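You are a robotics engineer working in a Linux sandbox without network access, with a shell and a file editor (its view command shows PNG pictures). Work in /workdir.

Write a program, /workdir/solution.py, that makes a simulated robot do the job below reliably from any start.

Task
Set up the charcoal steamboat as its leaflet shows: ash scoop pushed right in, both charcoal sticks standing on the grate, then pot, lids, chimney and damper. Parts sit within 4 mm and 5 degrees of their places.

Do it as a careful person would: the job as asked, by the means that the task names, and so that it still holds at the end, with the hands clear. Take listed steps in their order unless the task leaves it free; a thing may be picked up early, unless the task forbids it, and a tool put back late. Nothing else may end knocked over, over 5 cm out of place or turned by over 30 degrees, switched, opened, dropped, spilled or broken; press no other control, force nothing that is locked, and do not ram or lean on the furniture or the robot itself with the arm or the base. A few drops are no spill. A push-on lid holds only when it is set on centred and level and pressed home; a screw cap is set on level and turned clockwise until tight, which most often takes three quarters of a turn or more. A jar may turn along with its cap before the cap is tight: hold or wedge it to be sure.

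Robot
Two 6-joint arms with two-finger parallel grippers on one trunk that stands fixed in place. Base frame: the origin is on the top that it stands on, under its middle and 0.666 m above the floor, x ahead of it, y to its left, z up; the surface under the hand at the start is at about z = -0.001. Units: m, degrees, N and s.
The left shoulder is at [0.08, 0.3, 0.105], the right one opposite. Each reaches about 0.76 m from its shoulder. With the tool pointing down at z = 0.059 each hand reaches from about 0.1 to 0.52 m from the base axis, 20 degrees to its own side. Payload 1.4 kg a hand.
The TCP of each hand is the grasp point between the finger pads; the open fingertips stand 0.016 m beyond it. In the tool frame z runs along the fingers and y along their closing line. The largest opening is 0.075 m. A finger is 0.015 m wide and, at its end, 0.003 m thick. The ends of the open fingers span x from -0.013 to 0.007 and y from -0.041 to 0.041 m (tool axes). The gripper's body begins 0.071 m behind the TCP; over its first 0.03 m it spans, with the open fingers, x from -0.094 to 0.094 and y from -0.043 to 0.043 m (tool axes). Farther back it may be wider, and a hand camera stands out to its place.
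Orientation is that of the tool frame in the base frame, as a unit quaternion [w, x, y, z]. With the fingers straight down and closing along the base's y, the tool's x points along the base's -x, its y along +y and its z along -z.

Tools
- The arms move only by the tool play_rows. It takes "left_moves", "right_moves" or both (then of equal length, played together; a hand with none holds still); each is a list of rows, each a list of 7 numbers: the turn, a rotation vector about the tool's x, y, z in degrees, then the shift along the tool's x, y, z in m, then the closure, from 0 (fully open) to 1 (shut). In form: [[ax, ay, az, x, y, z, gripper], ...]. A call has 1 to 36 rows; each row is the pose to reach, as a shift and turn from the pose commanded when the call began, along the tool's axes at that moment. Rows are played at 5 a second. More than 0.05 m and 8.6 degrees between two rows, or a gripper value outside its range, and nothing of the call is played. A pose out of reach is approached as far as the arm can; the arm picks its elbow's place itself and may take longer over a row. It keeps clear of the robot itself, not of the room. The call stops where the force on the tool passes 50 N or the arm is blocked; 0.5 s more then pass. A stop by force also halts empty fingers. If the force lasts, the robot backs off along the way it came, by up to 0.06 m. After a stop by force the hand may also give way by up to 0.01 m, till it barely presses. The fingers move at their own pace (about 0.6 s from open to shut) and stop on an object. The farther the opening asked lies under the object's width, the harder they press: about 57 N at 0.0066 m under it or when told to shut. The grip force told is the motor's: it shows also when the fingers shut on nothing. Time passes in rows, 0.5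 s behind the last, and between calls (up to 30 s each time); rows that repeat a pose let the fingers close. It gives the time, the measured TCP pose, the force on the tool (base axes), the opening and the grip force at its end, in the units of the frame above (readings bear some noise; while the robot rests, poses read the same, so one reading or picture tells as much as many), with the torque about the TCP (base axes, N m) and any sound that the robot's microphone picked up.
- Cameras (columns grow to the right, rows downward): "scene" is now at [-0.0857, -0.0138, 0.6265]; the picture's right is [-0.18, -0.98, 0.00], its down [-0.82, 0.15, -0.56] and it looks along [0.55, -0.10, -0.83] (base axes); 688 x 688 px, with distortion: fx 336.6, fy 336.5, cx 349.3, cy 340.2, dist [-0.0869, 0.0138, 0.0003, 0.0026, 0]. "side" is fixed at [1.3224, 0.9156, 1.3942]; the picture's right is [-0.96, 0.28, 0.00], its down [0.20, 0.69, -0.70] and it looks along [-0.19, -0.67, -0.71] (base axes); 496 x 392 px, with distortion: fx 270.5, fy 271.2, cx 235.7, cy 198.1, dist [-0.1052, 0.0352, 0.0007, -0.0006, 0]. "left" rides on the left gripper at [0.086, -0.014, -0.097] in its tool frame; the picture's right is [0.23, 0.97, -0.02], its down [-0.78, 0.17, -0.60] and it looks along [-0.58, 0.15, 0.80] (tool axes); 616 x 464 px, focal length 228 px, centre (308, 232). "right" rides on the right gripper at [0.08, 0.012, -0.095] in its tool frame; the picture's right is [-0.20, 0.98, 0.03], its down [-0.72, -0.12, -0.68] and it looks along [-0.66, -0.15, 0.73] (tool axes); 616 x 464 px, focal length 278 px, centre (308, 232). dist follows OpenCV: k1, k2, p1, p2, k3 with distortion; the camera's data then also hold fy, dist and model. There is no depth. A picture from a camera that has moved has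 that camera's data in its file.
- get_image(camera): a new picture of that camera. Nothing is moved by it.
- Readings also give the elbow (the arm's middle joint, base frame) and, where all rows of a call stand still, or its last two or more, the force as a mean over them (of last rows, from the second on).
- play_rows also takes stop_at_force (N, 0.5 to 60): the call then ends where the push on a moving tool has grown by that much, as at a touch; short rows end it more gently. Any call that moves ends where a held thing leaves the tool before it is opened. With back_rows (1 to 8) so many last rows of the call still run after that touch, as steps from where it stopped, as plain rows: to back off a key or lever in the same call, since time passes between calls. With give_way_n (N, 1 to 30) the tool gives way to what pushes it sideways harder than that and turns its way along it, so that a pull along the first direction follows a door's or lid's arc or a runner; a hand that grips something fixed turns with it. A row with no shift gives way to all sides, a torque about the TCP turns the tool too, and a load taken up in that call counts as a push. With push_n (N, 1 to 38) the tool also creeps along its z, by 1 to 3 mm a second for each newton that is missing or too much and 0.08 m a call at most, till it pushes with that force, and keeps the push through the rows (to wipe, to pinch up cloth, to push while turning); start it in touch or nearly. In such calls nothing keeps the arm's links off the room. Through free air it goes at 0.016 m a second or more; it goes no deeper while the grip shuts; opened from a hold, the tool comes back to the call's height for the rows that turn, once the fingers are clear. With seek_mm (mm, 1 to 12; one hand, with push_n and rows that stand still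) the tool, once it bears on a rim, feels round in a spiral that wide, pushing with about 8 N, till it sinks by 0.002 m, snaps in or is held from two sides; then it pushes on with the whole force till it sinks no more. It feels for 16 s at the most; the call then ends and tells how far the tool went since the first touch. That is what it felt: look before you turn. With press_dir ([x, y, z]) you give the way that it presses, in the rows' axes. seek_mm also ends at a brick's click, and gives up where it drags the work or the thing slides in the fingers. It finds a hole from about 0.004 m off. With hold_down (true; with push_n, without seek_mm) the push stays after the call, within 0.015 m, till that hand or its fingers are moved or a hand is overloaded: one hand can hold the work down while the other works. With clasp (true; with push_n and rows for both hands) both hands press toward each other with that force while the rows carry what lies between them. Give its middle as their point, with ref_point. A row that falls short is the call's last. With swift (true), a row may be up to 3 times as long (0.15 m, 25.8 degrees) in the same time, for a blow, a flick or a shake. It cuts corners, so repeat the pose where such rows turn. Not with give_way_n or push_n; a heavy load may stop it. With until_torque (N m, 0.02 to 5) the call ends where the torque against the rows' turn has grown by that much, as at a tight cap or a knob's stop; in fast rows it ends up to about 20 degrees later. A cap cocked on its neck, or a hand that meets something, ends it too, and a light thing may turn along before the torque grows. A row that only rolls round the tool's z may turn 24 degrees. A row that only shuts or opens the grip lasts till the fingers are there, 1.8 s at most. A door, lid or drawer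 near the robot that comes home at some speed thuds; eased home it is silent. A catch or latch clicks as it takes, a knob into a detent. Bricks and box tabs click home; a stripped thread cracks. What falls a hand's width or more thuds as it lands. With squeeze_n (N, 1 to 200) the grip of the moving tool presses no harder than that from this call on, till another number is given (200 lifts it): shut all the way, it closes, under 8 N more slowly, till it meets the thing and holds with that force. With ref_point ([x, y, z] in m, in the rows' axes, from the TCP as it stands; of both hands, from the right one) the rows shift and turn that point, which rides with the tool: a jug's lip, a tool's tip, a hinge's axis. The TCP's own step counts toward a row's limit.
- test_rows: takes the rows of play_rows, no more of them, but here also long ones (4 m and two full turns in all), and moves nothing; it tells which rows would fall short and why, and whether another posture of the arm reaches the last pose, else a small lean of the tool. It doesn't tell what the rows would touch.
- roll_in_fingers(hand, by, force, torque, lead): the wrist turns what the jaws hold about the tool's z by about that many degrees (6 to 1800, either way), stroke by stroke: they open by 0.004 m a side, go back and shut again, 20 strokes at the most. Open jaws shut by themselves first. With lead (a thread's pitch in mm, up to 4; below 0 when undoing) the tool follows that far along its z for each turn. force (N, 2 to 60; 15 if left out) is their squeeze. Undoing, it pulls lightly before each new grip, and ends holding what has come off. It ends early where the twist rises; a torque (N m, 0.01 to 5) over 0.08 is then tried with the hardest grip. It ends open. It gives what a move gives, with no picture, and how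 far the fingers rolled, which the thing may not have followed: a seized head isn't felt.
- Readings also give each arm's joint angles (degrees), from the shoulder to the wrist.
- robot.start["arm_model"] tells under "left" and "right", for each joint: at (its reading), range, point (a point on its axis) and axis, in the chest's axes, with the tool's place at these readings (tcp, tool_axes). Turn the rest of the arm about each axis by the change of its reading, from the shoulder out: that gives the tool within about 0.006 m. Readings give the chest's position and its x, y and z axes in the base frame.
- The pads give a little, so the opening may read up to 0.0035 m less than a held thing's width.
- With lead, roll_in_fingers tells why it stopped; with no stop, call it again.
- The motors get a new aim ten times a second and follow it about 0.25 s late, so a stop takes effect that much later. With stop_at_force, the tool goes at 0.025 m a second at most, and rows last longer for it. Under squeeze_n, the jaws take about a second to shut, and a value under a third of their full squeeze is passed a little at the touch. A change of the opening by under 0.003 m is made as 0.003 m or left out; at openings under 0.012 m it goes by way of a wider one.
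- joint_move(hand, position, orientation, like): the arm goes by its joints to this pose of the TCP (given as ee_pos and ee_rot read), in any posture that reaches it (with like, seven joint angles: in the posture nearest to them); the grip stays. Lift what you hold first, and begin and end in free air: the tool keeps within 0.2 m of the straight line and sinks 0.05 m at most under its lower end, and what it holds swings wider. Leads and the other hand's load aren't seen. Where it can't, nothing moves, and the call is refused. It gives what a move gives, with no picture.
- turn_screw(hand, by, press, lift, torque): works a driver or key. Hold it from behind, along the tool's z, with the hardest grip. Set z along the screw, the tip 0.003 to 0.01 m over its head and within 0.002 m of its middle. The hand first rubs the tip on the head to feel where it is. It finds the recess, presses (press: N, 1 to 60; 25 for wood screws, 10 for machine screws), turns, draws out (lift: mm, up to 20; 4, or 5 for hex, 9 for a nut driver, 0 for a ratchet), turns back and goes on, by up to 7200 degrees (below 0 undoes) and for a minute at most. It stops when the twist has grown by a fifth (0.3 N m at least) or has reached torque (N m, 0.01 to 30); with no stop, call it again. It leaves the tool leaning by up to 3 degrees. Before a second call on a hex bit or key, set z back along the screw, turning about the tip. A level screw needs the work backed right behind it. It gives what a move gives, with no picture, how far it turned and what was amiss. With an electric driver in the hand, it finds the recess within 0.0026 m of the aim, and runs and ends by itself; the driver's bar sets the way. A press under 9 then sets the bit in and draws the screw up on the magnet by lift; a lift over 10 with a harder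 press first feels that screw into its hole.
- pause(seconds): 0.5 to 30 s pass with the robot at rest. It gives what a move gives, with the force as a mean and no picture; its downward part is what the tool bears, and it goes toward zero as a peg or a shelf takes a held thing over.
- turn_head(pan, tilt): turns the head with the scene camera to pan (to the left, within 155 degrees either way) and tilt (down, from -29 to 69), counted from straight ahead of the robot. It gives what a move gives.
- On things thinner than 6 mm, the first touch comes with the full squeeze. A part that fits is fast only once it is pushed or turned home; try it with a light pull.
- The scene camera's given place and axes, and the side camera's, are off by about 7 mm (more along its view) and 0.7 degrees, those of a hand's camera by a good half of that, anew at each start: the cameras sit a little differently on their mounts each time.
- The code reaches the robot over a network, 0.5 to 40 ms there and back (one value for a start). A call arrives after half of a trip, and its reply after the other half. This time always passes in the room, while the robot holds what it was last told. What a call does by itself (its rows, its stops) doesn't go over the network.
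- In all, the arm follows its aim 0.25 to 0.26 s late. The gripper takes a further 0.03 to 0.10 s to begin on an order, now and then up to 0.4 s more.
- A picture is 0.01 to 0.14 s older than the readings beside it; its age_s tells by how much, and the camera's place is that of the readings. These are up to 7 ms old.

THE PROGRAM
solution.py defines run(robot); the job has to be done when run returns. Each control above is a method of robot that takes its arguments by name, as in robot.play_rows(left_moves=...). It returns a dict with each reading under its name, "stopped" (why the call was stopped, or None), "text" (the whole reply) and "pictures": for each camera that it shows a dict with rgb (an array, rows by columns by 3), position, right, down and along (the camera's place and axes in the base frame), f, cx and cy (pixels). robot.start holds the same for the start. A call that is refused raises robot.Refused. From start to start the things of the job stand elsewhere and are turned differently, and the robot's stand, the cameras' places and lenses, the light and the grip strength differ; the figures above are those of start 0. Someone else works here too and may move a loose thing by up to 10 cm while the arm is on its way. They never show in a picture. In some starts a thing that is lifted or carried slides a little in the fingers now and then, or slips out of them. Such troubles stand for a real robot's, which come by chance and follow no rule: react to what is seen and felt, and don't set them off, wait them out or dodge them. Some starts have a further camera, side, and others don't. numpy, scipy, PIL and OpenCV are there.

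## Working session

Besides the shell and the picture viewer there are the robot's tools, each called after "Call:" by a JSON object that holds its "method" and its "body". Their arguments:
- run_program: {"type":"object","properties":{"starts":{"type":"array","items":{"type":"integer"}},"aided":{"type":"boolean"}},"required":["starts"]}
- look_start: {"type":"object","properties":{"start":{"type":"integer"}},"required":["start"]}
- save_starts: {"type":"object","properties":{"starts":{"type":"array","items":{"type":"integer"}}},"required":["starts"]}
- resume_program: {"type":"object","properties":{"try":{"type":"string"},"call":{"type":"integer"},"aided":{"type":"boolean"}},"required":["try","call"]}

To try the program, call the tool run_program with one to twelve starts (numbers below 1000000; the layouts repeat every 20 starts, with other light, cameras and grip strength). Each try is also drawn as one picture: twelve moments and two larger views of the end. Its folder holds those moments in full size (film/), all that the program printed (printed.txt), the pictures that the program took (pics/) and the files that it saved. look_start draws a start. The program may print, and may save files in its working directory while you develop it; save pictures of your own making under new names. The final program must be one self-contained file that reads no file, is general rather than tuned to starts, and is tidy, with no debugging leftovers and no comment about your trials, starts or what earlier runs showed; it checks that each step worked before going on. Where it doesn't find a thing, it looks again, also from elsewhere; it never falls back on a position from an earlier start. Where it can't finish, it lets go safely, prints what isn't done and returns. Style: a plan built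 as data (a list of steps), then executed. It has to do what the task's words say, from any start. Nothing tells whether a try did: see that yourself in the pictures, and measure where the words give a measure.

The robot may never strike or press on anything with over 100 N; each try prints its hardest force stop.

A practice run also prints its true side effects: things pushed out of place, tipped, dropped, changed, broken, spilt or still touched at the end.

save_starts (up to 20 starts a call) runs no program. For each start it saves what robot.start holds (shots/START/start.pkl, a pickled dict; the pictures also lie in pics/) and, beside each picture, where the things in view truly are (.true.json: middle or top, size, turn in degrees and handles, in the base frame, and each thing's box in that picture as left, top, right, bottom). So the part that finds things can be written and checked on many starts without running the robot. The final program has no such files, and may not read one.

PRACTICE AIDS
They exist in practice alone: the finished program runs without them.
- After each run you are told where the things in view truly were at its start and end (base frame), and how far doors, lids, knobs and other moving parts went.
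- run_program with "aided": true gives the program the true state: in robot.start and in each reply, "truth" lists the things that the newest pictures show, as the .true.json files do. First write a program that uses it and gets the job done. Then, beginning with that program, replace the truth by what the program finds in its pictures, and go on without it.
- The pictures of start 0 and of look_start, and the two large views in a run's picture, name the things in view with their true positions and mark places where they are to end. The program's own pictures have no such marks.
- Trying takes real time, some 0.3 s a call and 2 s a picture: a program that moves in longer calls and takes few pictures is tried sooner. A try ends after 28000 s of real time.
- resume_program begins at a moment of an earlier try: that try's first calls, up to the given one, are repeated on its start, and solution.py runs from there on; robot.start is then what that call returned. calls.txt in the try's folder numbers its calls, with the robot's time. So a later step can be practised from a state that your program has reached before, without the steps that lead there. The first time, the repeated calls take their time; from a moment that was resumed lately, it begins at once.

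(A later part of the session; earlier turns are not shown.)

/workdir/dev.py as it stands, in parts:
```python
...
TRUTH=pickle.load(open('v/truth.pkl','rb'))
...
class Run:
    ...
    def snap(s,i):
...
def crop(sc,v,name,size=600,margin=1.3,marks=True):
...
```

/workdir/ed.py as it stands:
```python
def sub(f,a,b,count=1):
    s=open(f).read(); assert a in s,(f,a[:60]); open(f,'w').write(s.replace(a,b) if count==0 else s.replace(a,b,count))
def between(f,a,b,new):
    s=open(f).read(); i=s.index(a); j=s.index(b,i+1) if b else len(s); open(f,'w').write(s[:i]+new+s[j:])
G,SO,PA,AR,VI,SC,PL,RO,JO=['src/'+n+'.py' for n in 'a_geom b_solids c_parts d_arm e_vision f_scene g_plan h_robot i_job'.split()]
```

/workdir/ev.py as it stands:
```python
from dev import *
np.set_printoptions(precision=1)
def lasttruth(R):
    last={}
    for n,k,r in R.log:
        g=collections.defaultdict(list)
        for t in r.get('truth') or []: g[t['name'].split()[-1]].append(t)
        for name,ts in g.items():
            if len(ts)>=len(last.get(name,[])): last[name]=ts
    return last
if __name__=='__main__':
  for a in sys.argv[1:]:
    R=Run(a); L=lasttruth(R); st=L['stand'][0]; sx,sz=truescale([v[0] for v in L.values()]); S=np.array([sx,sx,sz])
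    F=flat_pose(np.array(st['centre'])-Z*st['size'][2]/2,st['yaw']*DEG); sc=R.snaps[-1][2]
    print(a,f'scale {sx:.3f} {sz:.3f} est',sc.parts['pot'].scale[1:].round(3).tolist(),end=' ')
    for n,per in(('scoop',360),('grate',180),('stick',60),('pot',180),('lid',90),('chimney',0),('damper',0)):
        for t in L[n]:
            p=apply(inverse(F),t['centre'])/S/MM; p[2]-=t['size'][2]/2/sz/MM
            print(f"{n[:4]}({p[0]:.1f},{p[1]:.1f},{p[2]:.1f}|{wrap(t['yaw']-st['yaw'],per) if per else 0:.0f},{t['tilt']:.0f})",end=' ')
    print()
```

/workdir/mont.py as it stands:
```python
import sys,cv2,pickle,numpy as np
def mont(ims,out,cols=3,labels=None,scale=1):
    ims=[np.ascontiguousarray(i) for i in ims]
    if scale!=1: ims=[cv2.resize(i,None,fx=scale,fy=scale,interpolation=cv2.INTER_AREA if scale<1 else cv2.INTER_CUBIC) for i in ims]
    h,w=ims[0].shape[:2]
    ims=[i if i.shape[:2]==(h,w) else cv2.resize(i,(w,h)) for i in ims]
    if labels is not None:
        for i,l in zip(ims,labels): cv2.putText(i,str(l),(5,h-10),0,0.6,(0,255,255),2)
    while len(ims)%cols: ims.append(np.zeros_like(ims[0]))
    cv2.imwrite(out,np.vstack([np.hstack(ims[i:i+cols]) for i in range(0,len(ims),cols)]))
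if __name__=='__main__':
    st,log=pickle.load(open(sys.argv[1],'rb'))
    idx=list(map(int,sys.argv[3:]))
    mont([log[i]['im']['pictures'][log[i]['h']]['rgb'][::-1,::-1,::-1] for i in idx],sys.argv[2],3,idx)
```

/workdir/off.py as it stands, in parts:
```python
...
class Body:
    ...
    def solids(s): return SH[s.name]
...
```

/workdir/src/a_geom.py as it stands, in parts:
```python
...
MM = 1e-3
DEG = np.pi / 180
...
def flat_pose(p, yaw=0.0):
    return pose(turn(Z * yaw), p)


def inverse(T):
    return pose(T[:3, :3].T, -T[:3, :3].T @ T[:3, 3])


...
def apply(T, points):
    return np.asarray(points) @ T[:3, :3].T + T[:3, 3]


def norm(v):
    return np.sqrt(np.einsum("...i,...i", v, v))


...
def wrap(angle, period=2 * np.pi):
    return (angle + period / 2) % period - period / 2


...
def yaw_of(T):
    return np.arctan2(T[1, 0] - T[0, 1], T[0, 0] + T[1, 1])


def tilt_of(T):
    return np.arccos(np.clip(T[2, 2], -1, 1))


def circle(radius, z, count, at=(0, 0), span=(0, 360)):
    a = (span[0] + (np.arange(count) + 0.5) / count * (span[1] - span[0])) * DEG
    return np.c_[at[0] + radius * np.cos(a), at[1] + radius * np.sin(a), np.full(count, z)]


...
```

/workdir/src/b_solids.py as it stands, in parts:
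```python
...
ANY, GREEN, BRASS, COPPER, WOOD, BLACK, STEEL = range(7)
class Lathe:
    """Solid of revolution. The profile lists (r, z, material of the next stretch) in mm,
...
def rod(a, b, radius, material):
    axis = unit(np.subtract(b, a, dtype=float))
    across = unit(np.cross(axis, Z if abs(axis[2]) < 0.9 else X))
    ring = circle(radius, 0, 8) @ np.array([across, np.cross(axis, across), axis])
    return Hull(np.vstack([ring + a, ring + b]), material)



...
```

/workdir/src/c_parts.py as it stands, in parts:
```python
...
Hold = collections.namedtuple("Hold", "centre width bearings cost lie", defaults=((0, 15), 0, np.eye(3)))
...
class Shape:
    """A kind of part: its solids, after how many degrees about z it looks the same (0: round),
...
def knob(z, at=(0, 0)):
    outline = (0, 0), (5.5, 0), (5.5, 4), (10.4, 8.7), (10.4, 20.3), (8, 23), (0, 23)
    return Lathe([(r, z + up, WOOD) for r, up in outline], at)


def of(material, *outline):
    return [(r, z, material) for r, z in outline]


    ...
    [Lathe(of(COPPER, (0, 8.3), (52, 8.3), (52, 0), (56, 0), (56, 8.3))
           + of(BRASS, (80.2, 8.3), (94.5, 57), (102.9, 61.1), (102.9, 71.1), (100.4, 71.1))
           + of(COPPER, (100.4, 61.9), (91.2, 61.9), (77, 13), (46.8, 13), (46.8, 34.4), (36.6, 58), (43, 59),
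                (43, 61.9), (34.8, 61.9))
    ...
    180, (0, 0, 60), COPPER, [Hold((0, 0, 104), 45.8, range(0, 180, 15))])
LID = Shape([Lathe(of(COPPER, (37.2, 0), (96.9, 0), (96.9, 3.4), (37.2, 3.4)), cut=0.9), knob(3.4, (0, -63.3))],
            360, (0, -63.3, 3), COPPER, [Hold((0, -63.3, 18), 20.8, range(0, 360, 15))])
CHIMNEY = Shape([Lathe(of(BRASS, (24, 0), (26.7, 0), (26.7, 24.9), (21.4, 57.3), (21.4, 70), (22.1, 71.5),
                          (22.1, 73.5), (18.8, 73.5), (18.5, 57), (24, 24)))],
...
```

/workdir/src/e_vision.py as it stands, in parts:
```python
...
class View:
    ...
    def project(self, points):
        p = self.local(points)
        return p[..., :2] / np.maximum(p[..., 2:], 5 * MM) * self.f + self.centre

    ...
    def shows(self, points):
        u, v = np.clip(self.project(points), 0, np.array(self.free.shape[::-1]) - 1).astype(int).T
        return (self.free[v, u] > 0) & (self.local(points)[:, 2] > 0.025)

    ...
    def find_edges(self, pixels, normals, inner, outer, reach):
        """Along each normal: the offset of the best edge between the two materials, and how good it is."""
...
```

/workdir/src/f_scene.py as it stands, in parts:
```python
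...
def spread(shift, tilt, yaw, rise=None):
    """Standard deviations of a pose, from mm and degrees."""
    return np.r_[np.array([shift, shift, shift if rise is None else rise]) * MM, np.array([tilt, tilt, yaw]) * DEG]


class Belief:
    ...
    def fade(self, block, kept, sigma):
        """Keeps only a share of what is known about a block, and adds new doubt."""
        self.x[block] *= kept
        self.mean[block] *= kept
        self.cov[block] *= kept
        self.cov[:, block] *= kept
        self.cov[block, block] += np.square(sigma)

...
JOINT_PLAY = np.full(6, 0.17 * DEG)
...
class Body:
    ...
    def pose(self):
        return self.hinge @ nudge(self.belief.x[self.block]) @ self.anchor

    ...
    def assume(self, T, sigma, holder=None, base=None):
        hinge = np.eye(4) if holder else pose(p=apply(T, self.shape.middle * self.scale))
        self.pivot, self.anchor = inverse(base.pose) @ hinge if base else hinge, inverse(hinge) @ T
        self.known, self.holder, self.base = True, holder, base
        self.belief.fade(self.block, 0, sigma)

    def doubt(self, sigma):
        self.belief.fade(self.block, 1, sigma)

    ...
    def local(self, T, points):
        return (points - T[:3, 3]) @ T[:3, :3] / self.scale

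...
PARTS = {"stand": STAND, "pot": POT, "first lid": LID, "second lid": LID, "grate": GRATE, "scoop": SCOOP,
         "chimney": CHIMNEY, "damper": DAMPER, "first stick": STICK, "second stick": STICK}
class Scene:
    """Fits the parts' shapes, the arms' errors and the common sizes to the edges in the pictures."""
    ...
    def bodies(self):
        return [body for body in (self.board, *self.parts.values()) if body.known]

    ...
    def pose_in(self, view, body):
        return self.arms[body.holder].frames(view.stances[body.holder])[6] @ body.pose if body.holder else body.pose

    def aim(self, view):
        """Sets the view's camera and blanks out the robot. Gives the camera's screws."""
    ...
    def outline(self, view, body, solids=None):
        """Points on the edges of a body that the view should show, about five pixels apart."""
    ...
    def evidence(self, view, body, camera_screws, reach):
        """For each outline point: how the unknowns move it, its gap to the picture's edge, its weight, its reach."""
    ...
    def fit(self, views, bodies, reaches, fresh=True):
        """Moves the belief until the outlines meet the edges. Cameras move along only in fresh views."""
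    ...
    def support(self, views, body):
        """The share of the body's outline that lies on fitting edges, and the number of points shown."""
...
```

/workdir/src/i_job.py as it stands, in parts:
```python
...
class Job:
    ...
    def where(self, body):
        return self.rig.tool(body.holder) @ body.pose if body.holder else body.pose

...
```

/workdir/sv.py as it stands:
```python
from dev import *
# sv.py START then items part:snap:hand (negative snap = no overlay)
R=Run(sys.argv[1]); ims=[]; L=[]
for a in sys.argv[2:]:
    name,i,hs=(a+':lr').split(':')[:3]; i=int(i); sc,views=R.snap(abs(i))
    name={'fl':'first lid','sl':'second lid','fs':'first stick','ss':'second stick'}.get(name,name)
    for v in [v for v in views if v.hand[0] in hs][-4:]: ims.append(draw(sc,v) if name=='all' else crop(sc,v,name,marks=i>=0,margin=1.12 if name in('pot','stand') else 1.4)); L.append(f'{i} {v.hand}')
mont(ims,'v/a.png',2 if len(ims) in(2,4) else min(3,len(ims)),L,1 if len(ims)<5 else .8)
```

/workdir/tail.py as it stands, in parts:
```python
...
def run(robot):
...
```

```bash
cd /workdir && sed -n 152,165p runs/014_start22/notes.txt | cut -c1-170; sed -n 88,97p runs/014_start24/notes.txt | cut -c1-170;  sed -n 123,132p runs/014_start25/notes.txt | cut -c1-170; cat > t15.py <<'E'
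from dev import *
# print truth changes over time for a named kind
R=Run(sys.argv[1]); last=None
for i,(n,k,r) in enumerate(R.log):
    ts=[(tuple(t['centre']),t['yaw'],t['tilt']) for t in r.get('truth') or [] if t['name'].endswith(sys.argv[2])]
    if ts and ts!=last and int(sys.argv[3])<=i<=int(sys.argv[4]): print(i,n,ts)
    last=ts or last
E
python t15.py 22 lid 150 215; python t15.py 24 lid 280 335; python t15.py 24 stick 60 135; python t15.py 25 pot 100 180;  python t15.py 29 pot 200 240
```

```text
[207 470s]   glide right [ 0.  0. 40.] left [-1.9  0.6  0. ] 0.5
[209 474s]   look 111 l boar:8 stan:6 pot:4 fid:6 chim:7
[212 479s]   look 113 r boar:9 stan:9 chim:9
[212 480s] found second lid [ 315.2 -252.8   12.9] 80.4 0.0
[212 480s] MOVE second lid right cost 0.2 to [290.9 -22.7 120.1] tilt 30.0 width 20.5
[215 487s]   look 116 r boar:9 sid:8 chim:9
[217 490s]   glide right [  1.2   0.6 -10.7] left [ 1.5 -0.  -0.5] 0.4
[218 492s]   glide right [  1.5  -0.  -30.5] left [0.8 0.1 0.1] 0.2
[219 493s]   look 118 r boar:9 sid:7 chim:9
[220 497s] opening 20.2 for 20.5
[221 501s]   glide right [ 0.  0. 40.] left [0.4 0.8 1.6] 0.2
[222 502s]   look 120 r boar:7 sid*:9 chim:8
[225 514s]   look 122 l r boar:8/- stan:9/- pot:7/6 fid:8/- sid*:8/8 scoo:6/-
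[226 517s]   glide right [-2.7  3.7  3.1] left [-0.2 -0.4  0.2] 0.4
[123 288s]   glide left [ 0.  0. 40.] left [-1.4  0.4  0.4] 0.2
[126 292s]   look 64 l boar:9 stan:8 pot:8 sid:7 grat:6 scoo:6 stic:8
[128 296s]   look 66 r boar:9 stan:9 pot:8 scoo:8 stic:7
[128 296s] found first stick [234.7 123.3  20.3] 28.9 0.0
[128 300s] MOVE first stick right cost 2.2 to [275.6 -76.5  47.1] tilt 20.0 width 26.1
[131 311s]   look 69 r boar:9 pot:8 ftic:9 stic:8
[133 314s]   glide right [-2.4 -0.2 -8.7] left [ 0.1  0.5 -0.8] 0.4
[134 316s]   glide right [  0.1   0.5 -30.8] left [ 0.4  0.4 -2.4] 0.2
[135 316s]   look 71 r boar:9 pot:9 ftic:9 stic:8
[136 318s]   glide right [-0.3 -0.  -2. ] left [-0.4  0.5  0.7] 0.2
[174 407s]   glide left [ 0.  0. 40.] left [-0.7 -0.  -0.5] 0.4
[177 410s]   look 92 l boar:4 stan:3 damp:2
[179 414s]   look 94 r boar:1 stan:8 grat:8 chim:9 damp:7 stic:8
[179 415s] found pot [434.4 211.2  62.5] 90.0 0.0
[179 415s] MOVE pot left cost 0.3 to [335.6  30.   75.8] tilt 30.0 width 47.2
[182 422s]   look 97 l boar:8 stan:8 pot:8 fid:6 sid:8 chim:8 ftic:6
[184 425s]   glide left [  0.    0.6 -10.3] left [-0.2  0.4 -0.2] 0.6
[185 427s]   glide left [ -0.2   0.4 -30.2] left [-0.2  0.4  0.1] 0.3
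[186 427s]   look 99 l boar:7 stan:7 pot:8 sid:8 chim:7
[187 431s] opening 47.4 for 47.2
180 play_rows [((0.384, -0.252, 0.06), 97.0, 0), ((0.268, -0.3, 0.022), 79.0, 0)]
182 play_rows [((0.275, -0.073, 0.176), -6.0, 1), ((0.268, -0.3, 0.022), 79.0, 0)]
186 play_rows [((0.276, -0.073, 0.153), -6.0, 1), ((0.268, -0.3, 0.022), 79.0, 0)]
192 play_rows [((0.276, -0.072, 0.154), -6.0, 0), ((0.268, -0.3, 0.022), 79.0, 0)]
195 play_rows [((0.277, -0.072, 0.142), -6.0, 0), ((0.268, -0.3, 0.022), 79.0, 0)]
203 play_rows [((0.277, -0.072, 0.142), -6.0, 0), ((0.308, -0.253, 0.022), 81.0, 0)]
292 play_rows [((0.391, -0.294, 0.052), 88.0, 0), ((0.279, -0.1, 0.133), 1.0, 0)]
294 play_rows [((0.278, -0.013, 0.163), 179.0, 4), ((0.279, -0.1, 0.133), 1.0, 0)]
297 play_rows [((0.278, -0.009, 0.166), -180.0, 2), ((0.279, -0.1, 0.133), 1.0, 0)]
298 play_rows [((0.277, -0.01, 0.145), -180.0, 1), ((0.279, -0.1, 0.133), 1.0, 0)]
301 play_rows [((0.277, -0.011, 0.141), -180.0, 1), ((0.279, -0.1, 0.133), 1.0, 0)]
304 play_rows [((0.277, -0.011, 0.137), -179.0, 1), ((0.279, -0.1, 0.133), 1.0, 0)]
307 play_rows [((0.277, -0.011, 0.133), -179.0, 1), ((0.279, -0.1, 0.133), 1.0, 0)]
310 play_rows [((0.277, -0.011, 0.133), -179.0, 0), ((0.279, -0.1, 0.133), 1.0, 0)]
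322 play_rows [((0.278, -0.012, 0.133), -179.0, 0), ((0.279, -0.1, 0.133), 1.0, 0)]
119 play_rows [((0.137, 0.232, 0.003), 85.0, 90), ((0.234, 0.125, 0.022), 91.0, 0)]
222 play_rows [((0.415, 0.133, 0.098), -105.0, 3)]
224 play_rows [((0.39, 0.126, 0.069), -103.0, 0)]
```

```bash
cd /workdir && grep -v glide runs/014_start24/notes.txt | sed -n '/MOVE pot/,/left the fingers/p' | cut -c1-150; python ev.py 22 23 24 25 29 010_start20 010_start21
```

```text
[228 514s] MOVE pot left cost 0.3 to [277.1 -57.8  61.3] tilt 30.0 width 41.8
[231 523s]   look 134 l boar:8 stan:8 pot:7 fid:8 chim:9 damp:8 ftic:7
[235 528s]   look 136 l boar:7 stan:8 pot:6 fid:8 chim:9 damp:8
[236 531s] opening 41.8 for 41.8
[238 537s]   look 138 l boar:7 stan:8 pot*:7 fid:8 chim:9 damp:6 ftic:8
[241 544s]   look 140 l r boar:-/9 stan:-/8 pot*:8/8 fid:-/9 sid:-/9 scoo:7/6 chim:-/8 damp:-/7
[245 552s]   look 142 l r boar:-/9 stan:-/9 pot*:8/8 fid:-/9 sid:-/9 scoo:7/6 chim:-/8
[245 553s] line up [-0.7  1.9 -2.6] 1.1
[248 557s]   look 144 l r boar:-/9 stan:-/9 pot*:7/8 fid:-/9 sid:-/9 scoo:-/6 chim:-/8
[248 557s] line up [-0.8  1.5 -2.1] 0.7
[251 562s]   look 146 l r boar:-/9 stan:-/9 pot*:7/8 fid:-/9 sid:-/9 scoo:-/6 chim:-/8
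[251 562s] line up [-1.   1.  -1.9] 0.6
[254 568s]   look 148 l r boar:-/9 stan:-/9 pot*:7/8 fid:-/9 sid:-/9 scoo:7/5
[254 568s] sits? pot [-0.5 -0.3 -0.2] 0.4
[259 582s]   look 150 l r boar:8/9 stan:-/9 pot:9/8 fid:-/9 sid:-/9 scoo:-/5 chim:7/-
[259 582s] SITS? pot [-0.8 -0.2 -0.3] 0.3
[259 583s] MOVE second lid right cost 0.2 to [276.4 -58.  118.5] tilt 20.0 width 19.0
[263 591s]   look 152 r boar:9 stan:8 fid:10 sid:10 chim:9 damp:7
[267 597s]   look 154 r boar:9 fid:9 sid:9 chim:9 damp:5
[268 600s] opening 18.4 for 19.0
[270 603s]   look 156 r boar:9 stan:8 fid:9 sid*:9 chim:9 damp:6
[273 616s]   look 158 l r boar:7/8 stan:8/8 pot:8/7 sid*:8/8 scoo:6/8 chim:-/9 damp:-/6
[277 623s]   look 160 l r boar:7/9 stan:7/8 pot:8/7 fid:8/- sid*:7/8 scoo:6/7 chim:-/9 damp:-/6
[277 623s] line up [-0.3  0.4 -0.1] 0.3
[280 630s]   look 162 l r boar:7/9 stan:7/8 pot:9/7 fid:7/- sid*:7/8 scoo:6/7 chim:-/9 damp:-/7
[280 630s] sits? second lid [-0.3 -1.6  1.6] 1.2
[284 640s]   look 164 l r boar:8/8 stan:8/8 pot:8/7 fid:7/- sid:6/9 scoo:6/7 chim:-/9 damp:-/6
[284 640s] SITS? second lid [-0.9 -1.6  1.9] 1.4
[284 640s] MOVE first lid right cost 0.1 to [276.7 -57.4 118.3] tilt 20.0 width 19.0
[287 646s]   look 166 r boar:9 fid:9 chim:10
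[291 651s]   look 168 r boar:9 fid:9 chim:9
[292 655s] opening 18.4 for 19.0
[294 659s]   look 170 r boar:8 fid*:8 chim:9
[297 671s]   look 172 l r boar:9/- stan:5/- pot:8/7 fid*:8/8 sid:7/7 scoo:6/-
[301 678s]   look 174 l r boar:9/9 stan:5/- pot:8/7 fid*:-/9 sid:7/- scoo:6/-
[301 678s] line up [-0.3  0.2 -0.4] 0.9
[304 682s]   look 176 l r boar:9/8 stan:5/- pot:8/8 fid*:8/9 sid:7/- scoo:6/-
[304 683s] line up [-0.6  0.8  2.4] 1.7
[307 687s]   look 178 l r boar:9/9 stan:5/- pot:8/8 fid*:8/9 sid:7/- scoo:6/-
[307 687s] line up [ 0.  -0.3 -1.6] 0.2
[310 691s]   look 180 l r boar:9/8 stan:5/- pot:8/8 fid*:-/9 sid:7/- scoo:6/-
[310 692s] sits? first lid [-1.   0.3  2.8] 1.2
[314 697s]   look 182 l r boar:9/9 stan:6/- pot:8/9 fid:8/8 sid:7/- scoo:6/-
[314 697s] SITS? first lid [-2.9  0.7  3. ] 1.7
[314 698s] MOVE first lid right cost 0.1 to [276.5 -58.  118.3] tilt 20.0 width 19.0
[317 703s]   look 184 r boar:9 pot:9 fid:8
[321 707s]   look 186 r boar:8 pot:8 fid:8
[322 714s] opening 18.4 for 19.0
[323 718s] stopped stopped in row 7 (right hand): the held thing left the tool; the commanded pose is now the measured one [0.8, -1.0, 0.2] []
[323 718s] TROUBLE the first lid has left the fingers
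22 scale 0.989 0.934 est [0.984, 0.935] scoo(-1.2,-39.9,11.2|0,0) grat(1.1,-0.9,44.4|0,0) stic(21.5,-0.4,49.8|0,0) stic(-18.4,0.8,49.8|1,0) pot(-0.9,-1.1,66.4|0,0) lid(49.1,-1.1,127.4|1,0) lid(-49.9,-0.0,127.4|0,0) chim(-0.9,-1.1,156.9|0,0) damp(0.1,-1.0,222.7|0,0) 
23 scale 0.951 0.977 est [0.948, 0.977] scoo(-0.7,-39.0,11.8|0,0) grat(0.0,0.0,45.1|0,0) stic(21.1,-1.4,50.2|0,0) stic(-18.9,-1.7,50.2|-2,0) pot(0.0,-1.1,66.6|3,0) lid(-46.2,-2.7,129.0|5,2) lid(50.5,-0.3,128.0|1,0) chim(1.1,0.0,157.2|0,0) damp(-0.0,1.1,222.2|0,0) 
24 scale 0.916 0.927 est [0.914, 0.923] scoo(-0.7,-39.3,11.9|0,0) grat(2.2,-0.0,44.2|-1,0) stic(-18.6,0.3,50.1|1,180) stic(21.9,0.7,50.1|1,0) pot(-0.0,-1.1,66.3|0,0) lid(-47.0,-0.3,127.8|0,0) lid(49.1,-0.9,127.8|0,0) chim(86.4,194.0,-0.5|0,0) damp(17.9,151.5,0.5|0,0) 
25 scale 1.037 1.148 est [1.03, 1.141] scoo(0.8,-39.6,11.3|0,0) grat(-0.1,-1.0,44.9|0,0) stic(21.2,-0.1,50.5|0,0) stic(-20.4,-1.8,50.5|1,0) pot(1.0,0.9,65.8|3,0) lid(51.2,1.2,127.6|0,0) lid(-49.2,0.6,127.6|0,0) chim(1.1,1.9,156.4|0,0) damp(0.2,2.9,221.8|0,0) 
29 scale 1.073 1.065 est [1.066, 1.06] scoo(0.5,-39.4,11.3|0,0) grat(0.9,-0.1,44.6|0,0) stic(22.4,-0.5,50.2|3,0) stic(-18.7,0.1,50.2|-1,180) pot(0.2,1.9,66.6|1,0) lid(-50.5,1.6,127.2|1,0) lid(47.0,1.6,127.2|1,0) chim(-0.6,2.9,156.3|0,0) damp(-1.6,3.0,221.5|0,0) 
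010_start20 scale 0.947 0.862 est [0.943, 0.863] scoo(0.7,-40.1,11.6|-1,0) grat(0.0,-1.1,45.3|-1,0) stic(-21.1,-1.4,50.5|-1,0) stic(21.1,-1.7,50.5|-2,0) pot(0.0,-2.1,66.7|0,0) lid(-49.6,1.2,128.3|-2,0) lid(47.6,-3.4,128.3|-1,0) chim(-1.0,-2.1,157.3|0,0) damp(-2.1,-2.1,222.8|0,0) 
010_start21 scale 1.017 1.010 est [1.013, 1.007] scoo(0.2,-39.5,11.4|0,0) grat(-0.0,0.0,45.6|0,0) stic(19.6,-1.4,51.5|-1,0) stic(-20.7,-0.5,51.5|-1,0) pot(0.1,1.0,67.4|-1,0) lid(47.3,-0.3,127.8|-2,0) lid(-50.2,1.5,127.8|-1,0) chim(0.1,1.0,157.0|0,0) damp(1.1,1.9,222.9|0,0) 
```

```bash
cd /workdir && python sv.py 24 pot:164 pot:-164 && python -c "
from dev import *
for t in TRUTH[0] if isinstance(TRUTH,(list,dict)) else []: print(t['name'],t['size'])
"
```

```text
ash scoop [0.036, 0.115, 0.024]
fire grate [0.081, 0.081, 0.04]
charcoal stick [0.024, 0.027, 0.037]
charcoal stick [0.024, 0.027, 0.037]
steamboat pot [0.237, 0.195, 0.095]
half lid [0.184, 0.091, 0.023]
half lid [0.184, 0.091, 0.023]
chimney [0.051, 0.051, 0.063]
damper [0.046, 0.046, 0.03]Traceback (most recent call last):
  File "<string>", line 3, in <module>
    for t in TRUTH[0] if isinstance(TRUTH,(list,dict)) else []: print(t['name'],t['size'])
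                                                                                ~^^^^^^^^
KeyError: 'size'
```

View /workdir/v/a.png

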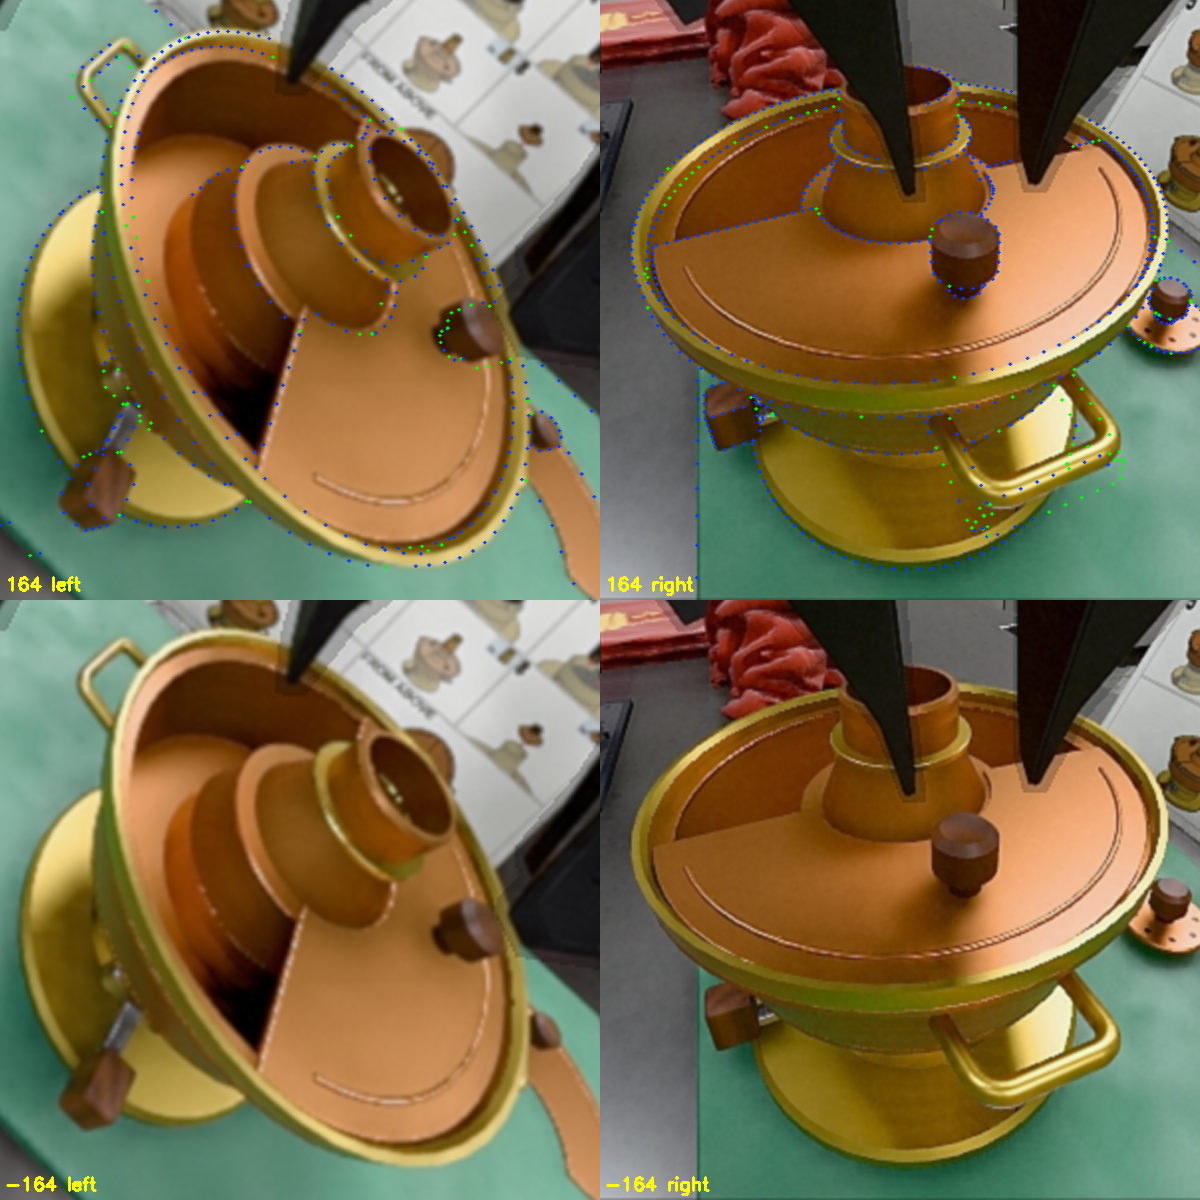

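```bash
cd /workdir && ls runs | tr '\n' ' ' && free -m && cat > refine.py <<'E'
from dev import *
# least squares on shape parameters, poses and cameras marginalised
def feats(name,si,solid,p,pull):
    """list of (key, column)"""
    out=collections.defaultdict(lambda:np.zeros(len(p)))
    if isinstance(solid,Lathe):
        q=p-solid.at; r=norm(q[:,:2]); radial=(pull[:,:2]*q[:,:2]).sum(1)/np.maximum(r,1e-6)
        rz=np.c_[r,q[:,2]][:,None]-solid.a; run=solid.b-solid.a
        t=np.clip((rz*run).sum(2)/(run**2).sum(1),0,1); k=norm(rz-t[...,None]*run).argmin(1); t=t[np.arange(len(p)),k]
        cut=np.abs(q[:,1]+solid.cut)<1e-6 if solid.cut is not None else np.zeros(len(p),bool)
        for v in range(len(solid.a)):
            w=(k==v)*(1-t)+((k+1)%len(solid.a)==v)*t
            out[name,si,v,'r']+=w*radial*~cut; out[name,si,v,'z']+=w*pull[:,2]
        if solid.cut is not None: out[name,si,-1,'cut']+=-pull[:,1]*cut
        if solid.at.any(): out[name,si,-1,'y']+=pull[:,1]
    elif name=='pot':
        out[name,1,-1,'hx']+=pull[:,0]*np.sign(p[:,0]); s=np.clip((np.abs(p[:,0])-.092)/.029,0,1)
        for tag,w in(('o',s),('i',1-s)):
            out[name,1,-1,'hy'+tag]+=pull[:,1]*np.sign(p[:,1])*w; out[name,1,-1,'hz'+tag]+=pull[:,2]*w
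        out[name,1,-1,'hr']+=norm(pull)
    return out
def work(run,reach=float(sys.argv[1])):
    R=Run(run); H=collections.defaultdict(float); g=collections.defaultdict(float)
    tr=R.start.get('truth') or TRUTH[int(run.split('start')[1])]
    for i,s in enumerate(R.snaps):
        if s[0]!=1 or len(s[3])>2 or (i+1<len(R.snaps) and R.snaps[i+1][0]==1): continue
        if len(s[3])==1 and i%4>1: continue
        sc,views=R.snap(i); B=sc.belief
        B.cov=B.cov*3
        for b in sc.bodies[1:]: b.doubt(spread(3,3,3) if b.holder else spread(3,.1,3,3) if b.base else spread(3,.05,3,.1))
        for a in sc.arms.values(): B.fade(a.play,1,JOINT_PLAY)
        shown=sc.shown(views); sc.fit(views,shown,(5,3)); rows=[]
        for v in views:
            S=sc.aim(v)
            for b in shown:
                if sc.support([v],b)[0]<.5: continue
                T=sc.pose_in(v,b); parts=[]
                for si,solid in enumerate(b.shape.solids):
                    line=Scene.outline(sc,v,b,[solid])
                    if len(line.points)<4: continue
                    sc.outline=lambda *a:line; J=sc.evidence(v,b,S,3)[0]; del sc.outline
                    p=v.local(line.points); rc=np.maximum(2,reach*MM*v.f/p[:,2]*(1 if isinstance(solid,Lathe) else 1.5))
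                    gaps,good=v.find_edges(*line[1:],rc)
                    pull=np.c_[line.normals,-(line.normals*p[:,:2]).sum(1)/p[:,2]]*v.f/p[:,2:]@v.camera[:3,:3].T@T[:3,:3]*MM
                    var=.4**2+(.3*MM*v.f/p[:,2])**2
                    w=good*np.where((line.inner==line.outer)|(line.inner==ANY),.4,1)/var/(1+(gaps/(.5+.5*rc))**2)**2
                    parts.append([J,gaps,w,feats(b.name.split()[-1],si,solid,b.local(T,line.points),pull),good.sum()])
                n=max(1,sum(p[4] for p in parts)/20)
                for p in parts: p[2]=p[2]/n
                rows+=parts
        if not rows: continue
        keys=sorted({k for r in rows for k,c in r[3].items() if c.any()})
        if not keys: continue
        K=np.vstack([np.array([r[3].get(k,0*r[1]) for k in keys]).T for r in rows]); J,e,w=(np.concatenate([r[j] for r in rows]) for j in range(3))
        P=np.linalg.inv(B.cov); A=np.linalg.inv(P+(J.T*w)@J); C=(K.T*w)@J
        h=(K.T*w)@K-C@A@C.T; gg=(K.T*w)@e-C@A@((J.T*w)@e+P@(B.mean-B.x))
        for a,ka in enumerate(keys):
            g[ka]+=gg[a]
            for c,kc in enumerate(keys): H[ka,kc]+=h[a,c]
    return dict(H),dict(g)
if __name__=='__main__':
    import multiprocessing as mp
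    res=mp.Pool(2).map(work,sys.argv[2:],1)
    keys=sorted({k for H,g in res for k in g}); H=sum(np.array([[h.get((a,b),0) for b in keys] for a in keys]) for h,g in res); g=sum(np.array([g.get(a,0) for a in keys]) for h,g in res)
    C=np.linalg.inv(H/20+np.eye(len(keys))/2**2); d=C@g/20; D={k:(x,np.sqrt(C[i,i])) for i,(k,x) in enumerate(zip(keys,d))}
    SH={n.split()[-1]:s for n,s in PARTS.items()}
    for name,si in sorted({k[:2] for k in keys}):
        s=SH[name].solids[si]; print(name,si,end=': ')
        for v,(r,z) in enumerate(getattr(s,'a',[])):
            (dr,sr),(dz,sz)=(D.get((name,si,v,c),(0,2)) for c in 'rz')
            if min(sr,sz)<1: print(f'({r/MM:.1f}{dr:+.1f}{"?"*(sr>.6)},{z/MM:.1f}{dz:+.1f}{"?"*(sz>.6)})',end=' ')
        print(*[f'{k[3]}{x:+.1f}±{s:.1f}' for k,(x,s) in D.items() if k[:3]==(name,si,-1)])
E
sed -i 's/{"?"\*(sr>.6)}/{"?"*int(sr>.6)}/; s/{"?"\*(sz>.6)}/{"?"*int(sz>.6)}/' refine.py
python - <<'E'
from ed import *
between(PA,'    + [rod((s * 120.8','    180, (0, 0, 60)','''    + [rod((s * 121.3, y, 50), end, 3.4, BRASS) for s in (1, -1)
       for y, end in ((19.5, (s * 121.3, -19.5, 50)), (19.5, (s * 92, 20.3, 50)), (-19.5, (s * 92, -20.3, 50)))],
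''')
E
time python refine.py 2.5 014_start22 014_start23 014_start25 014_start29
```

```text
002_start0 003_start0 003_start10 003_start11 003_start13 004_start0 004_start10 004_start11 005_start0 006_start20 006_start21 006_start22 006_start23 006_start24 006_start25 006_start26 006_start27 006_start28 006_start29 007_start30 007_start31 007_start32 007_start33 007_start34 007_start35 007_start36 007_start37 007_start38 007_start39 008_start38 009_start20 010_start20 010_start21 010_start22 010_start23 011_start22 012_start22 013_start22 013_start23 013_start24 013_start25 013_start29 013_start31 014_start22 014_start23 014_start24 014_start25 014_start29                total        used        free      shared  buff/cache   available
Mem:            3983         257        3809          13          82        3726
Swap:              0           0           0
chimney 0: (26.7+0.1,0.0+0.1) (26.7+0.1,24.9-0.8?) (21.4-0.2,57.3+0.8?) (21.4+0.3,70.0-0.5?) (22.1-0.2,71.5-0.2?) (22.1+0.2,73.5-0.1) (18.8-0.1,73.5-0.0) 
damper 0: (16.0+0.1,0.0+0.5) (23.9+0.0,9.7+0.3) (23.9-0.3,11.9+0.0) 
damper 1: (5.5-0.2,12.2+0.1) (5.5+0.4,16.2+0.3?) (10.4-0.2,20.9+0.2) (10.4-0.0,32.5-0.3) (8.0-0.1,35.2-0.0) 
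grate 0: (42.6+0.1,0.0+0.4) (42.6+0.1,5.5-0.5) (5.7-0.0,5.5+0.0?) (5.7-0.1,46.3-0.3) 
lid 0: (37.2+0.3,0.0+0.0) (96.9+0.4,0.0+0.4) (96.9+0.5,3.4-0.1) (37.2+0.1,3.4-0.1) cut+0.6±0.2
lid 1: (5.5-0.0,3.4+0.0) (5.5+0.3,7.4+0.0) (10.4-0.0,12.1-0.1) (10.4+0.1,23.7-0.3) (8.0-0.4,26.4+0.1) y-0.4±0.2
pot 0: (56.0-0.2?,0.0+0.2) (80.2+0.1,8.3-0.0) (94.5+0.2?,57.0-0.4?) (102.9-0.5,61.1-0.6) (102.9+0.1,71.1-0.2) (100.4+0.1,71.1-0.0) (100.4-0.0,61.9-0.3) (91.2+0.2?,61.9+0.0?) (46.8+0.1?,13.0+0.0?) (46.8+0.2,34.4-0.1?) (43.0-0.5,59.0+0.0) (43.0+0.2,61.9+0.3) (34.8-0.0?,61.9+0.0?) (22.6+0.4?,88.0+0.1) (27.8-0.1,89.5+0.3) (27.8+0.0,91.5-0.3) (22.9+0.1,91.5-0.4) (22.9-0.1,110.0+0.0) (19.7+0.4,110.4+0.3) 
pot 1: hr-0.2±0.1 hx-0.9±0.2 hyi+0.4±0.6 hyo+0.0±0.5 hzi-1.5±0.7 hzo+0.2±0.3
stand 0: (82.0-0.0?,0.0+0.3?) (84.7+0.1,2.0+0.4) (84.7+0.3,9.1-0.7) (82.0+0.3?,11.8-0.3) (50.1-0.0,11.8+0.0?) (50.1+0.1,72.2-0.1) (48.2+0.3,74.3-0.2) (45.3-0.2,74.3-0.2) (34.8-0.0?,44.7-0.0?) (34.8+0.2?,38.0+0.0?) 
real	1m8.964s
user	2m3.481s
sys	0m1.147s
```

```bash
cd /workdir && python - <<'E'
from ed import *
between(PA,'    + [rod((s * 121.3','    180, (0, 0, 60)','''    + [rod((s * 120.4, y, 50.2), end, 3.2, BRASS) for s in (1, -1)
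       for y, end in ((19.5, (s * 120.4, -19.5, 50.2)), (19.5, (s * 92, 20.7, 48.5)), (-19.5, (s * 92, -20.7, 48.5)))],
''')
between(PA,'LID = Shape','CHIMNEY =','''LID = Shape([Lathe(of(COPPER, (37.4, 0), (97.3, 0), (97.3, 3.3), (37.4, 3.3)), cut=1.4), knob(3.3, (0, -63.7))],
            360, (0, -63.7, 3), COPPER, [Hold((0, -63.7, 18), 20.8, range(0, 360, 15))])
''')
sub(PA,'(102.9, 61.1)','(102.5, 60.5)')
sub(PA,'(43, 59)','(42.5, 59)')
E
cat > t16.py <<'E'
from dev import *
# refit seated lids, compare with seat
R=Run(sys.argv[1])
for i in map(int,sys.argv[2:]):
    sc,views=R.snap(i); pot=sc.parts['pot']; st=sc.parts['stand']
    def show(tag):
        F=flat_pose(pot.pose[:3,3],yaw_of(st.pose))
        print(i,tag,'pot',apply(inverse(st.pose),pot.pose[:3,3])/MM/st.scale,round(wrap(yaw_of(pot.pose)-yaw_of(st.pose),np.pi)/DEG,1),*[f"{apply(inverse(F)@T,b.shape.middle*b.scale*[1,1,0])/MM/b.scale} {wrap(yaw_of(T)-yaw_of(F),np.pi/2)/DEG:.1f} {tilt_of(T)/DEG:.1f} s{sc.support(views,b)[0]:.2f}" for b in sc.bodies if b.shape is LID for T in [sc.pose_in(views[0],b)] if T[2,3]>.09])
    show('was')
    for b in sc.bodies:
        if b.shape is LID: b.doubt(spread(3,2,3))
    pot.doubt(spread(1,.1,3,1))
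    sc.fit(views,sc.shown(views),(10,6,4,2.5,2)); show('now')
    ims=[crop(sc,v,'pot',margin=1.1) for v in views]
mont(ims,'v/a.png',2,['l','r'],1)
E
python t16.py 24 160 162 164 180 182; grep -v glide runs/014_start23/notes.txt | sed -n '/SITS? pot/,/MOVE chim/p' | cut -c1-110
```

```text
160 was pot [ 0.95 -0.9  65.8 ] -0.2 [49.69 -0.34 74.82] 0.3 0.1 s0.81
160 now pot [ 0.97 -0.94 65.82] 0.4 [49.14  0.34 74.77] 1.0 0.2 s0.80
162 was pot [ 0.97 -0.94 65.81] -0.3 [51.93  0.01 63.69] -0.0 1.2 s0.83
162 now pot [ 1.   -0.97 65.76] 0.3 [51.75 -0.62 63.73] -0.5 1.3 s0.85
164 was pot [ 0.95 -0.85 65.82] -0.3 [51.91 -0.62 63.93] -0.2 1.4 s0.75
164 now pot [ 1.   -0.85 65.82] 0.3 [51.43 -0.68 63.89] -0.3 1.2 s0.76
180 was pot [ 1.12 -0.87 65.78] -1.0 [-50.46  -0.91  64.97] -1.0 0.7 s0.90 [51.77  1.07 63.83] -0.2 0.3 s0.65
180 now pot [ 1.16 -0.88 65.71] -0.1 [-49.84  -1.77  65.29] -0.6 1.1 s0.91 [48.91 -0.7  65.76] 0.0 0.3 s0.75
182 was pot [ 1.13 -0.75 65.8 ] -1.1 [-50.85  -2.74  65.11] -0.1 1.7 s0.82 [51.67  0.91 63.85] -0.3 0.3 s0.75
182 now pot [ 1.11 -0.74 65.82] -0.0 [-50.38  -2.75  65.11] -0.0 1.7 s0.82 [49.01 -0.57 65.84] -0.1 0.4 s0.75
[175 443s] SITS? pot [-0.8 -0.6 -0.1] 0.4
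[175 444s] MOVE first lid left cost 0.7 to [282.1 126.7 125.3] tilt 30.0 width 19.7
[178 455s]   look 93 l boar:9 stan:9 pot:4 fid:9 sid:9 chim:9 damp:6
[182 459s]   look 95 l boar:8 stan:8 pot:4 fid:8 sid:9 chim:9 damp:6
[184 460s]   look 97 l boar:8 stan:8 pot:4 fid:7 sid:9 chim:9 damp:6
[185 464s] opening 19.2 for 19.7
[187 467s]   look 99 l boar:8 stan:9 pot:5 fid*:7 sid:8 chim:9 damp:6
[191 488s]   look 101 l r boar:-/9 stan:-/5 pot:7/7 fid*:8/7 sid:-/3 scoo:-/5 chim:-/7 damp:-/6
[191 488s]   regained stand 0.5 0.6 [-1.2  1.2 -0.  -0.  -0.  -0. ]
[191 488s]   look 102 l r boar:-/9 stan:-/5 pot:7/7 fid*:9/7 sid:-/3 scoo:-/6 chim:-/7 damp:-/6
[195 495s]   look 104 l r boar:-/9 stan:-/5 pot:6/8 fid*:9/7 sid:-/3 scoo:-/5 chim:-/7 damp:-/6
[195 495s] line up [-0.6  1.6 -0.4] 0.3
[198 498s]   look 106 l r boar:-/9 stan:-/5 pot:6/8 fid*:9/7 sid:-/4 scoo:-/5 chim:-/7 damp:-/6
[198 498s] line up [-0.7  1.6 -0.7] 0.5
[201 502s]   look 108 l r boar:-/9 stan:-/5 pot:5/8 fid*:9/7 sid:-/3 scoo:-/5 chim:-/7 damp:-/6
[201 502s] line up [-0.9  1.3 -0.5] 0.3
[204 507s]   look 110 l r boar:-/9 stan:-/5 pot:8/7 fid*:7/7 sid:-/4 scoo:-/5 chim:-/7 damp:-/6
[204 507s]   regained first lid 0.7 0.9 [-1.5 -0.4  0.9  0.3 -1.2  1.1]
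[204 507s]   look 111 l r boar:-/9 stan:-/5 pot:8/7 fid*:9/6 sid:-/4 scoo:-/5 chim:-/7 damp:-/6
[204 507s]   regained stand 0.5 0.6 [-0.7  0.8 -0.  -0.   0.  -0. ]
[204 508s]   look 112 l r boar:-/9 stan:-/5 pot:8/8 fid*:9/6 sid:-/4 scoo:-/5 chim:-/7 damp:-/6
[204 508s] sits? first lid [-1.5 -1.7  2.3] 2.2
[208 514s]   look 114 l r boar:9/9 stan:-/5 pot:8/8 fid:6/7 sid:-/4 scoo:-/5 chim:7/7 damp:-/6
[208 514s] SITS? first lid [-0.8 -2.   1.4] 1.6
[208 514s] MOVE second lid left cost 1.3 to [282.  129.6 125.5] tilt 30.0 width 19.7
[211 524s]   look 116 l boar:9 sid:9
[215 528s]   look 118 l boar:9 sid:9
[217 530s]   look 120 l boar:9 sid:9
[218 534s] opening 19.2 for 19.7
[220 537s]   look 122 l boar:9 sid*:8
[224 551s]   look 124 l r boar:9/8 stan:-/5 pot:6/6 fid:6/9 sid*:7/7 scoo:-/3 chim:-/8 damp:-/3
[227 556s]   look 126 l r boar:9/8 stan:-/5 pot:5/7 fid:7/9 sid*:8/6 scoo:-/3 chim:-/8 damp:-/3
[227 557s] line up [-1.2  1.  -0.4] 1.6
[230 561s]   look 128 l r boar:9/8 stan:-/5 pot:6/7 fid:7/8 sid*:7/7 scoo:-/3 chim:-/8 damp:-/3
[230 561s] line up [-1.5 -0.2 -0.6] 1.1
[233 565s]   look 130 l r boar:9/8 stan:-/5 pot:6/7 fid:7/9 sid*:7/7 scoo:-/3 chim:-/8 damp:-/3
[233 566s] line up [ 0.2 -0.4 -0. ] 0.2
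[236 570s]   look 132 l r boar:8/8 stan:-/5 pot:7/7 fid:7/9 sid*:6/7 scoo:-/3 chim:-/8 damp:-/3
[236 570s] line up [-1.4  1.3  0.2] 1.3
[239 575s]   look 134 l r boar:9/8 stan:-/5 pot:6/7 fid:7/9 sid*:6/7 scoo:-/3 chim:-/8 damp:-/3
[239 577s] line up [ 0.2 -2.7  0.2] 1.0
[242 582s]   look 136 l r boar:9/8 stan:-/5 pot:6/7 fid:7/9 sid*:4/7 scoo:-/2 chim:-/8 damp:-/3
[242 584s]   regained second lid 0.5 0.6 [ 2.9 -1.8 -2.9 -1.5  0.4 -4.3]
[242 584s]   look 137 l r boar:9/8 stan:-/5 pot:6/7 fid:7/9 sid*:7/6 scoo:-/3 chim:-/8 damp:-/2
[242 584s] line up [ 1.3  1.2 -1.2] 4.7
[245 593s]   look 139 l r boar:9/8 stan:-/5 pot:6/7 fid:7/9 sid*:6/7 scoo:-/2 chim:-/9 damp:-/3
[245 596s] sits? second lid [-0.5  0.2  2. ] 1.7
[249 607s]   look 141 l r boar:9/8 stan:-/5 pot:7/7 fid:6/9 sid:6/7 scoo:-/2 chim:-/8 damp:-/3
[249 608s] SITS? second lid [-0.3  0.2  0.7] 3.0
[249 608s] MOVE chimney left cost 0.4 to [282.  127.2 154.4] tilt 40.0 width 41.2
```

View /workdir/v/a.png

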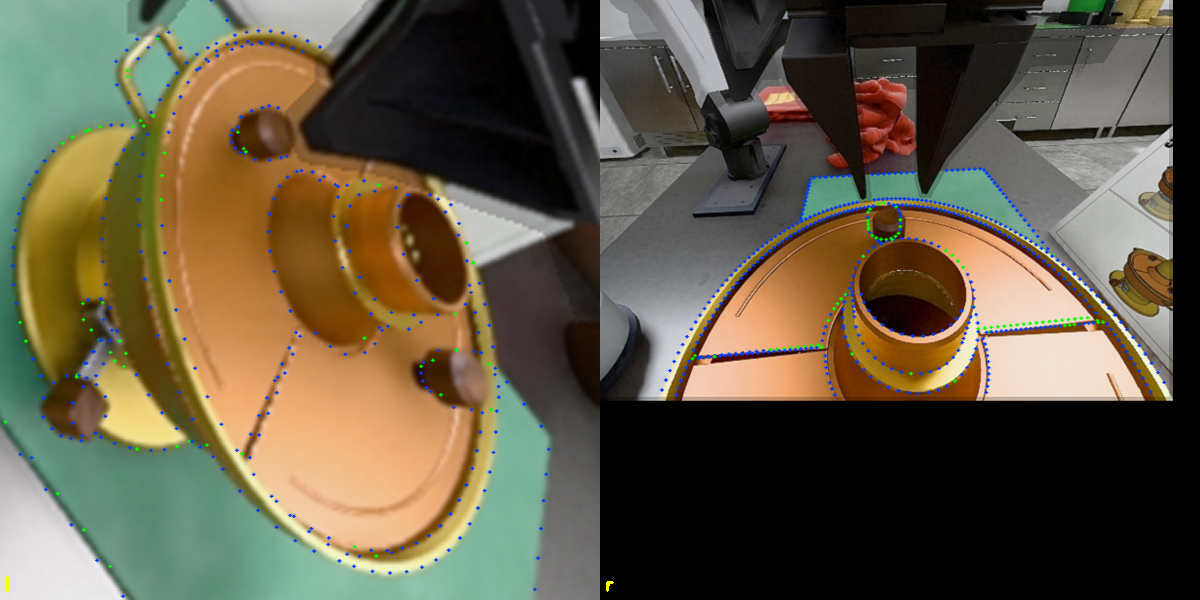

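```bash
cd /workdir && cat > t17.py <<'E'
from dev import *
def zoom(sc,v,P,n,size=400,marks=True):
    c=v.project(P); z=size/n
    im=cv2.warpAffine(np.uint8(np.clip(v.image[:,:,::-1]/255,0,1)**.8*255),np.array([[z,0,size/2-z*c[0]],[0,z,size/2-z*c[1]]]),(size,size),flags=cv2.INTER_CUBIC)
    for b in sc.bodies if marks else ():
        l=sc.outline(v,b)
        if not len(l.points): continue
        g=v.find_edges(*l[1:],np.full(len(l.points),1.5))[1]
        for u,w in zip((l.pixels-c)*z+size/2,g): cv2.circle(im,tuple(np.round(u*16).astype(int)),24,(255,60,0) if b.shape is LID else (0,255,0),-1,cv2.LINE_AA,4)
    return im[::-1,::-1]
R=Run(sys.argv[1]); sc,views=R.snap(int(sys.argv[2])); pot=sc.parts['pot']; st=sc.parts['stand']; ims=[]
F=flat_pose(pot.pose[:3,3],yaw_of(st.pose))
for b in sc.bodies:
    if b.shape is LID and b.pose[2,3]>.09:
        s=np.sign(apply(inverse(F),b.middle)[0]); b.assume(F@flat_pose(np.array([0,0,61.6])*MM*b.scale,s*90*DEG),spread(2,.05,2,.1))
sc.fit(views,sc.shown(views),(6,4,2.5,2))
for b in sc.bodies:
    if b.shape is LID and b.pose[2,3]>.09:
        print(apply(inverse(F),b.middle)/MM/b.scale,sc.support(views,b))
        for v in views:
            P=apply(b.pose,np.array([0,-63,15])*MM*b.scale)
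            if v.shows(P[None])[0]: ims.append(zoom(sc,v,P,.07*v.f/v.local(P)[2]))
for v in views:
    for s in(1,-1):
        P=apply(F,np.array([0,75*s,65])*MM*b.scale); ims.append(zoom(sc,v,P,.08*v.f/v.local(P)[2]))
mont(ims[:6],'v/a.png',3,['']*9,1)
E
python t17.py 24 182
```

```text
[-50.58  -2.27  74.99] (np.float64(0.599637448414971), 135)
[50.22 -0.13 74.82] (np.float64(0.7447614878486024), 39)
```

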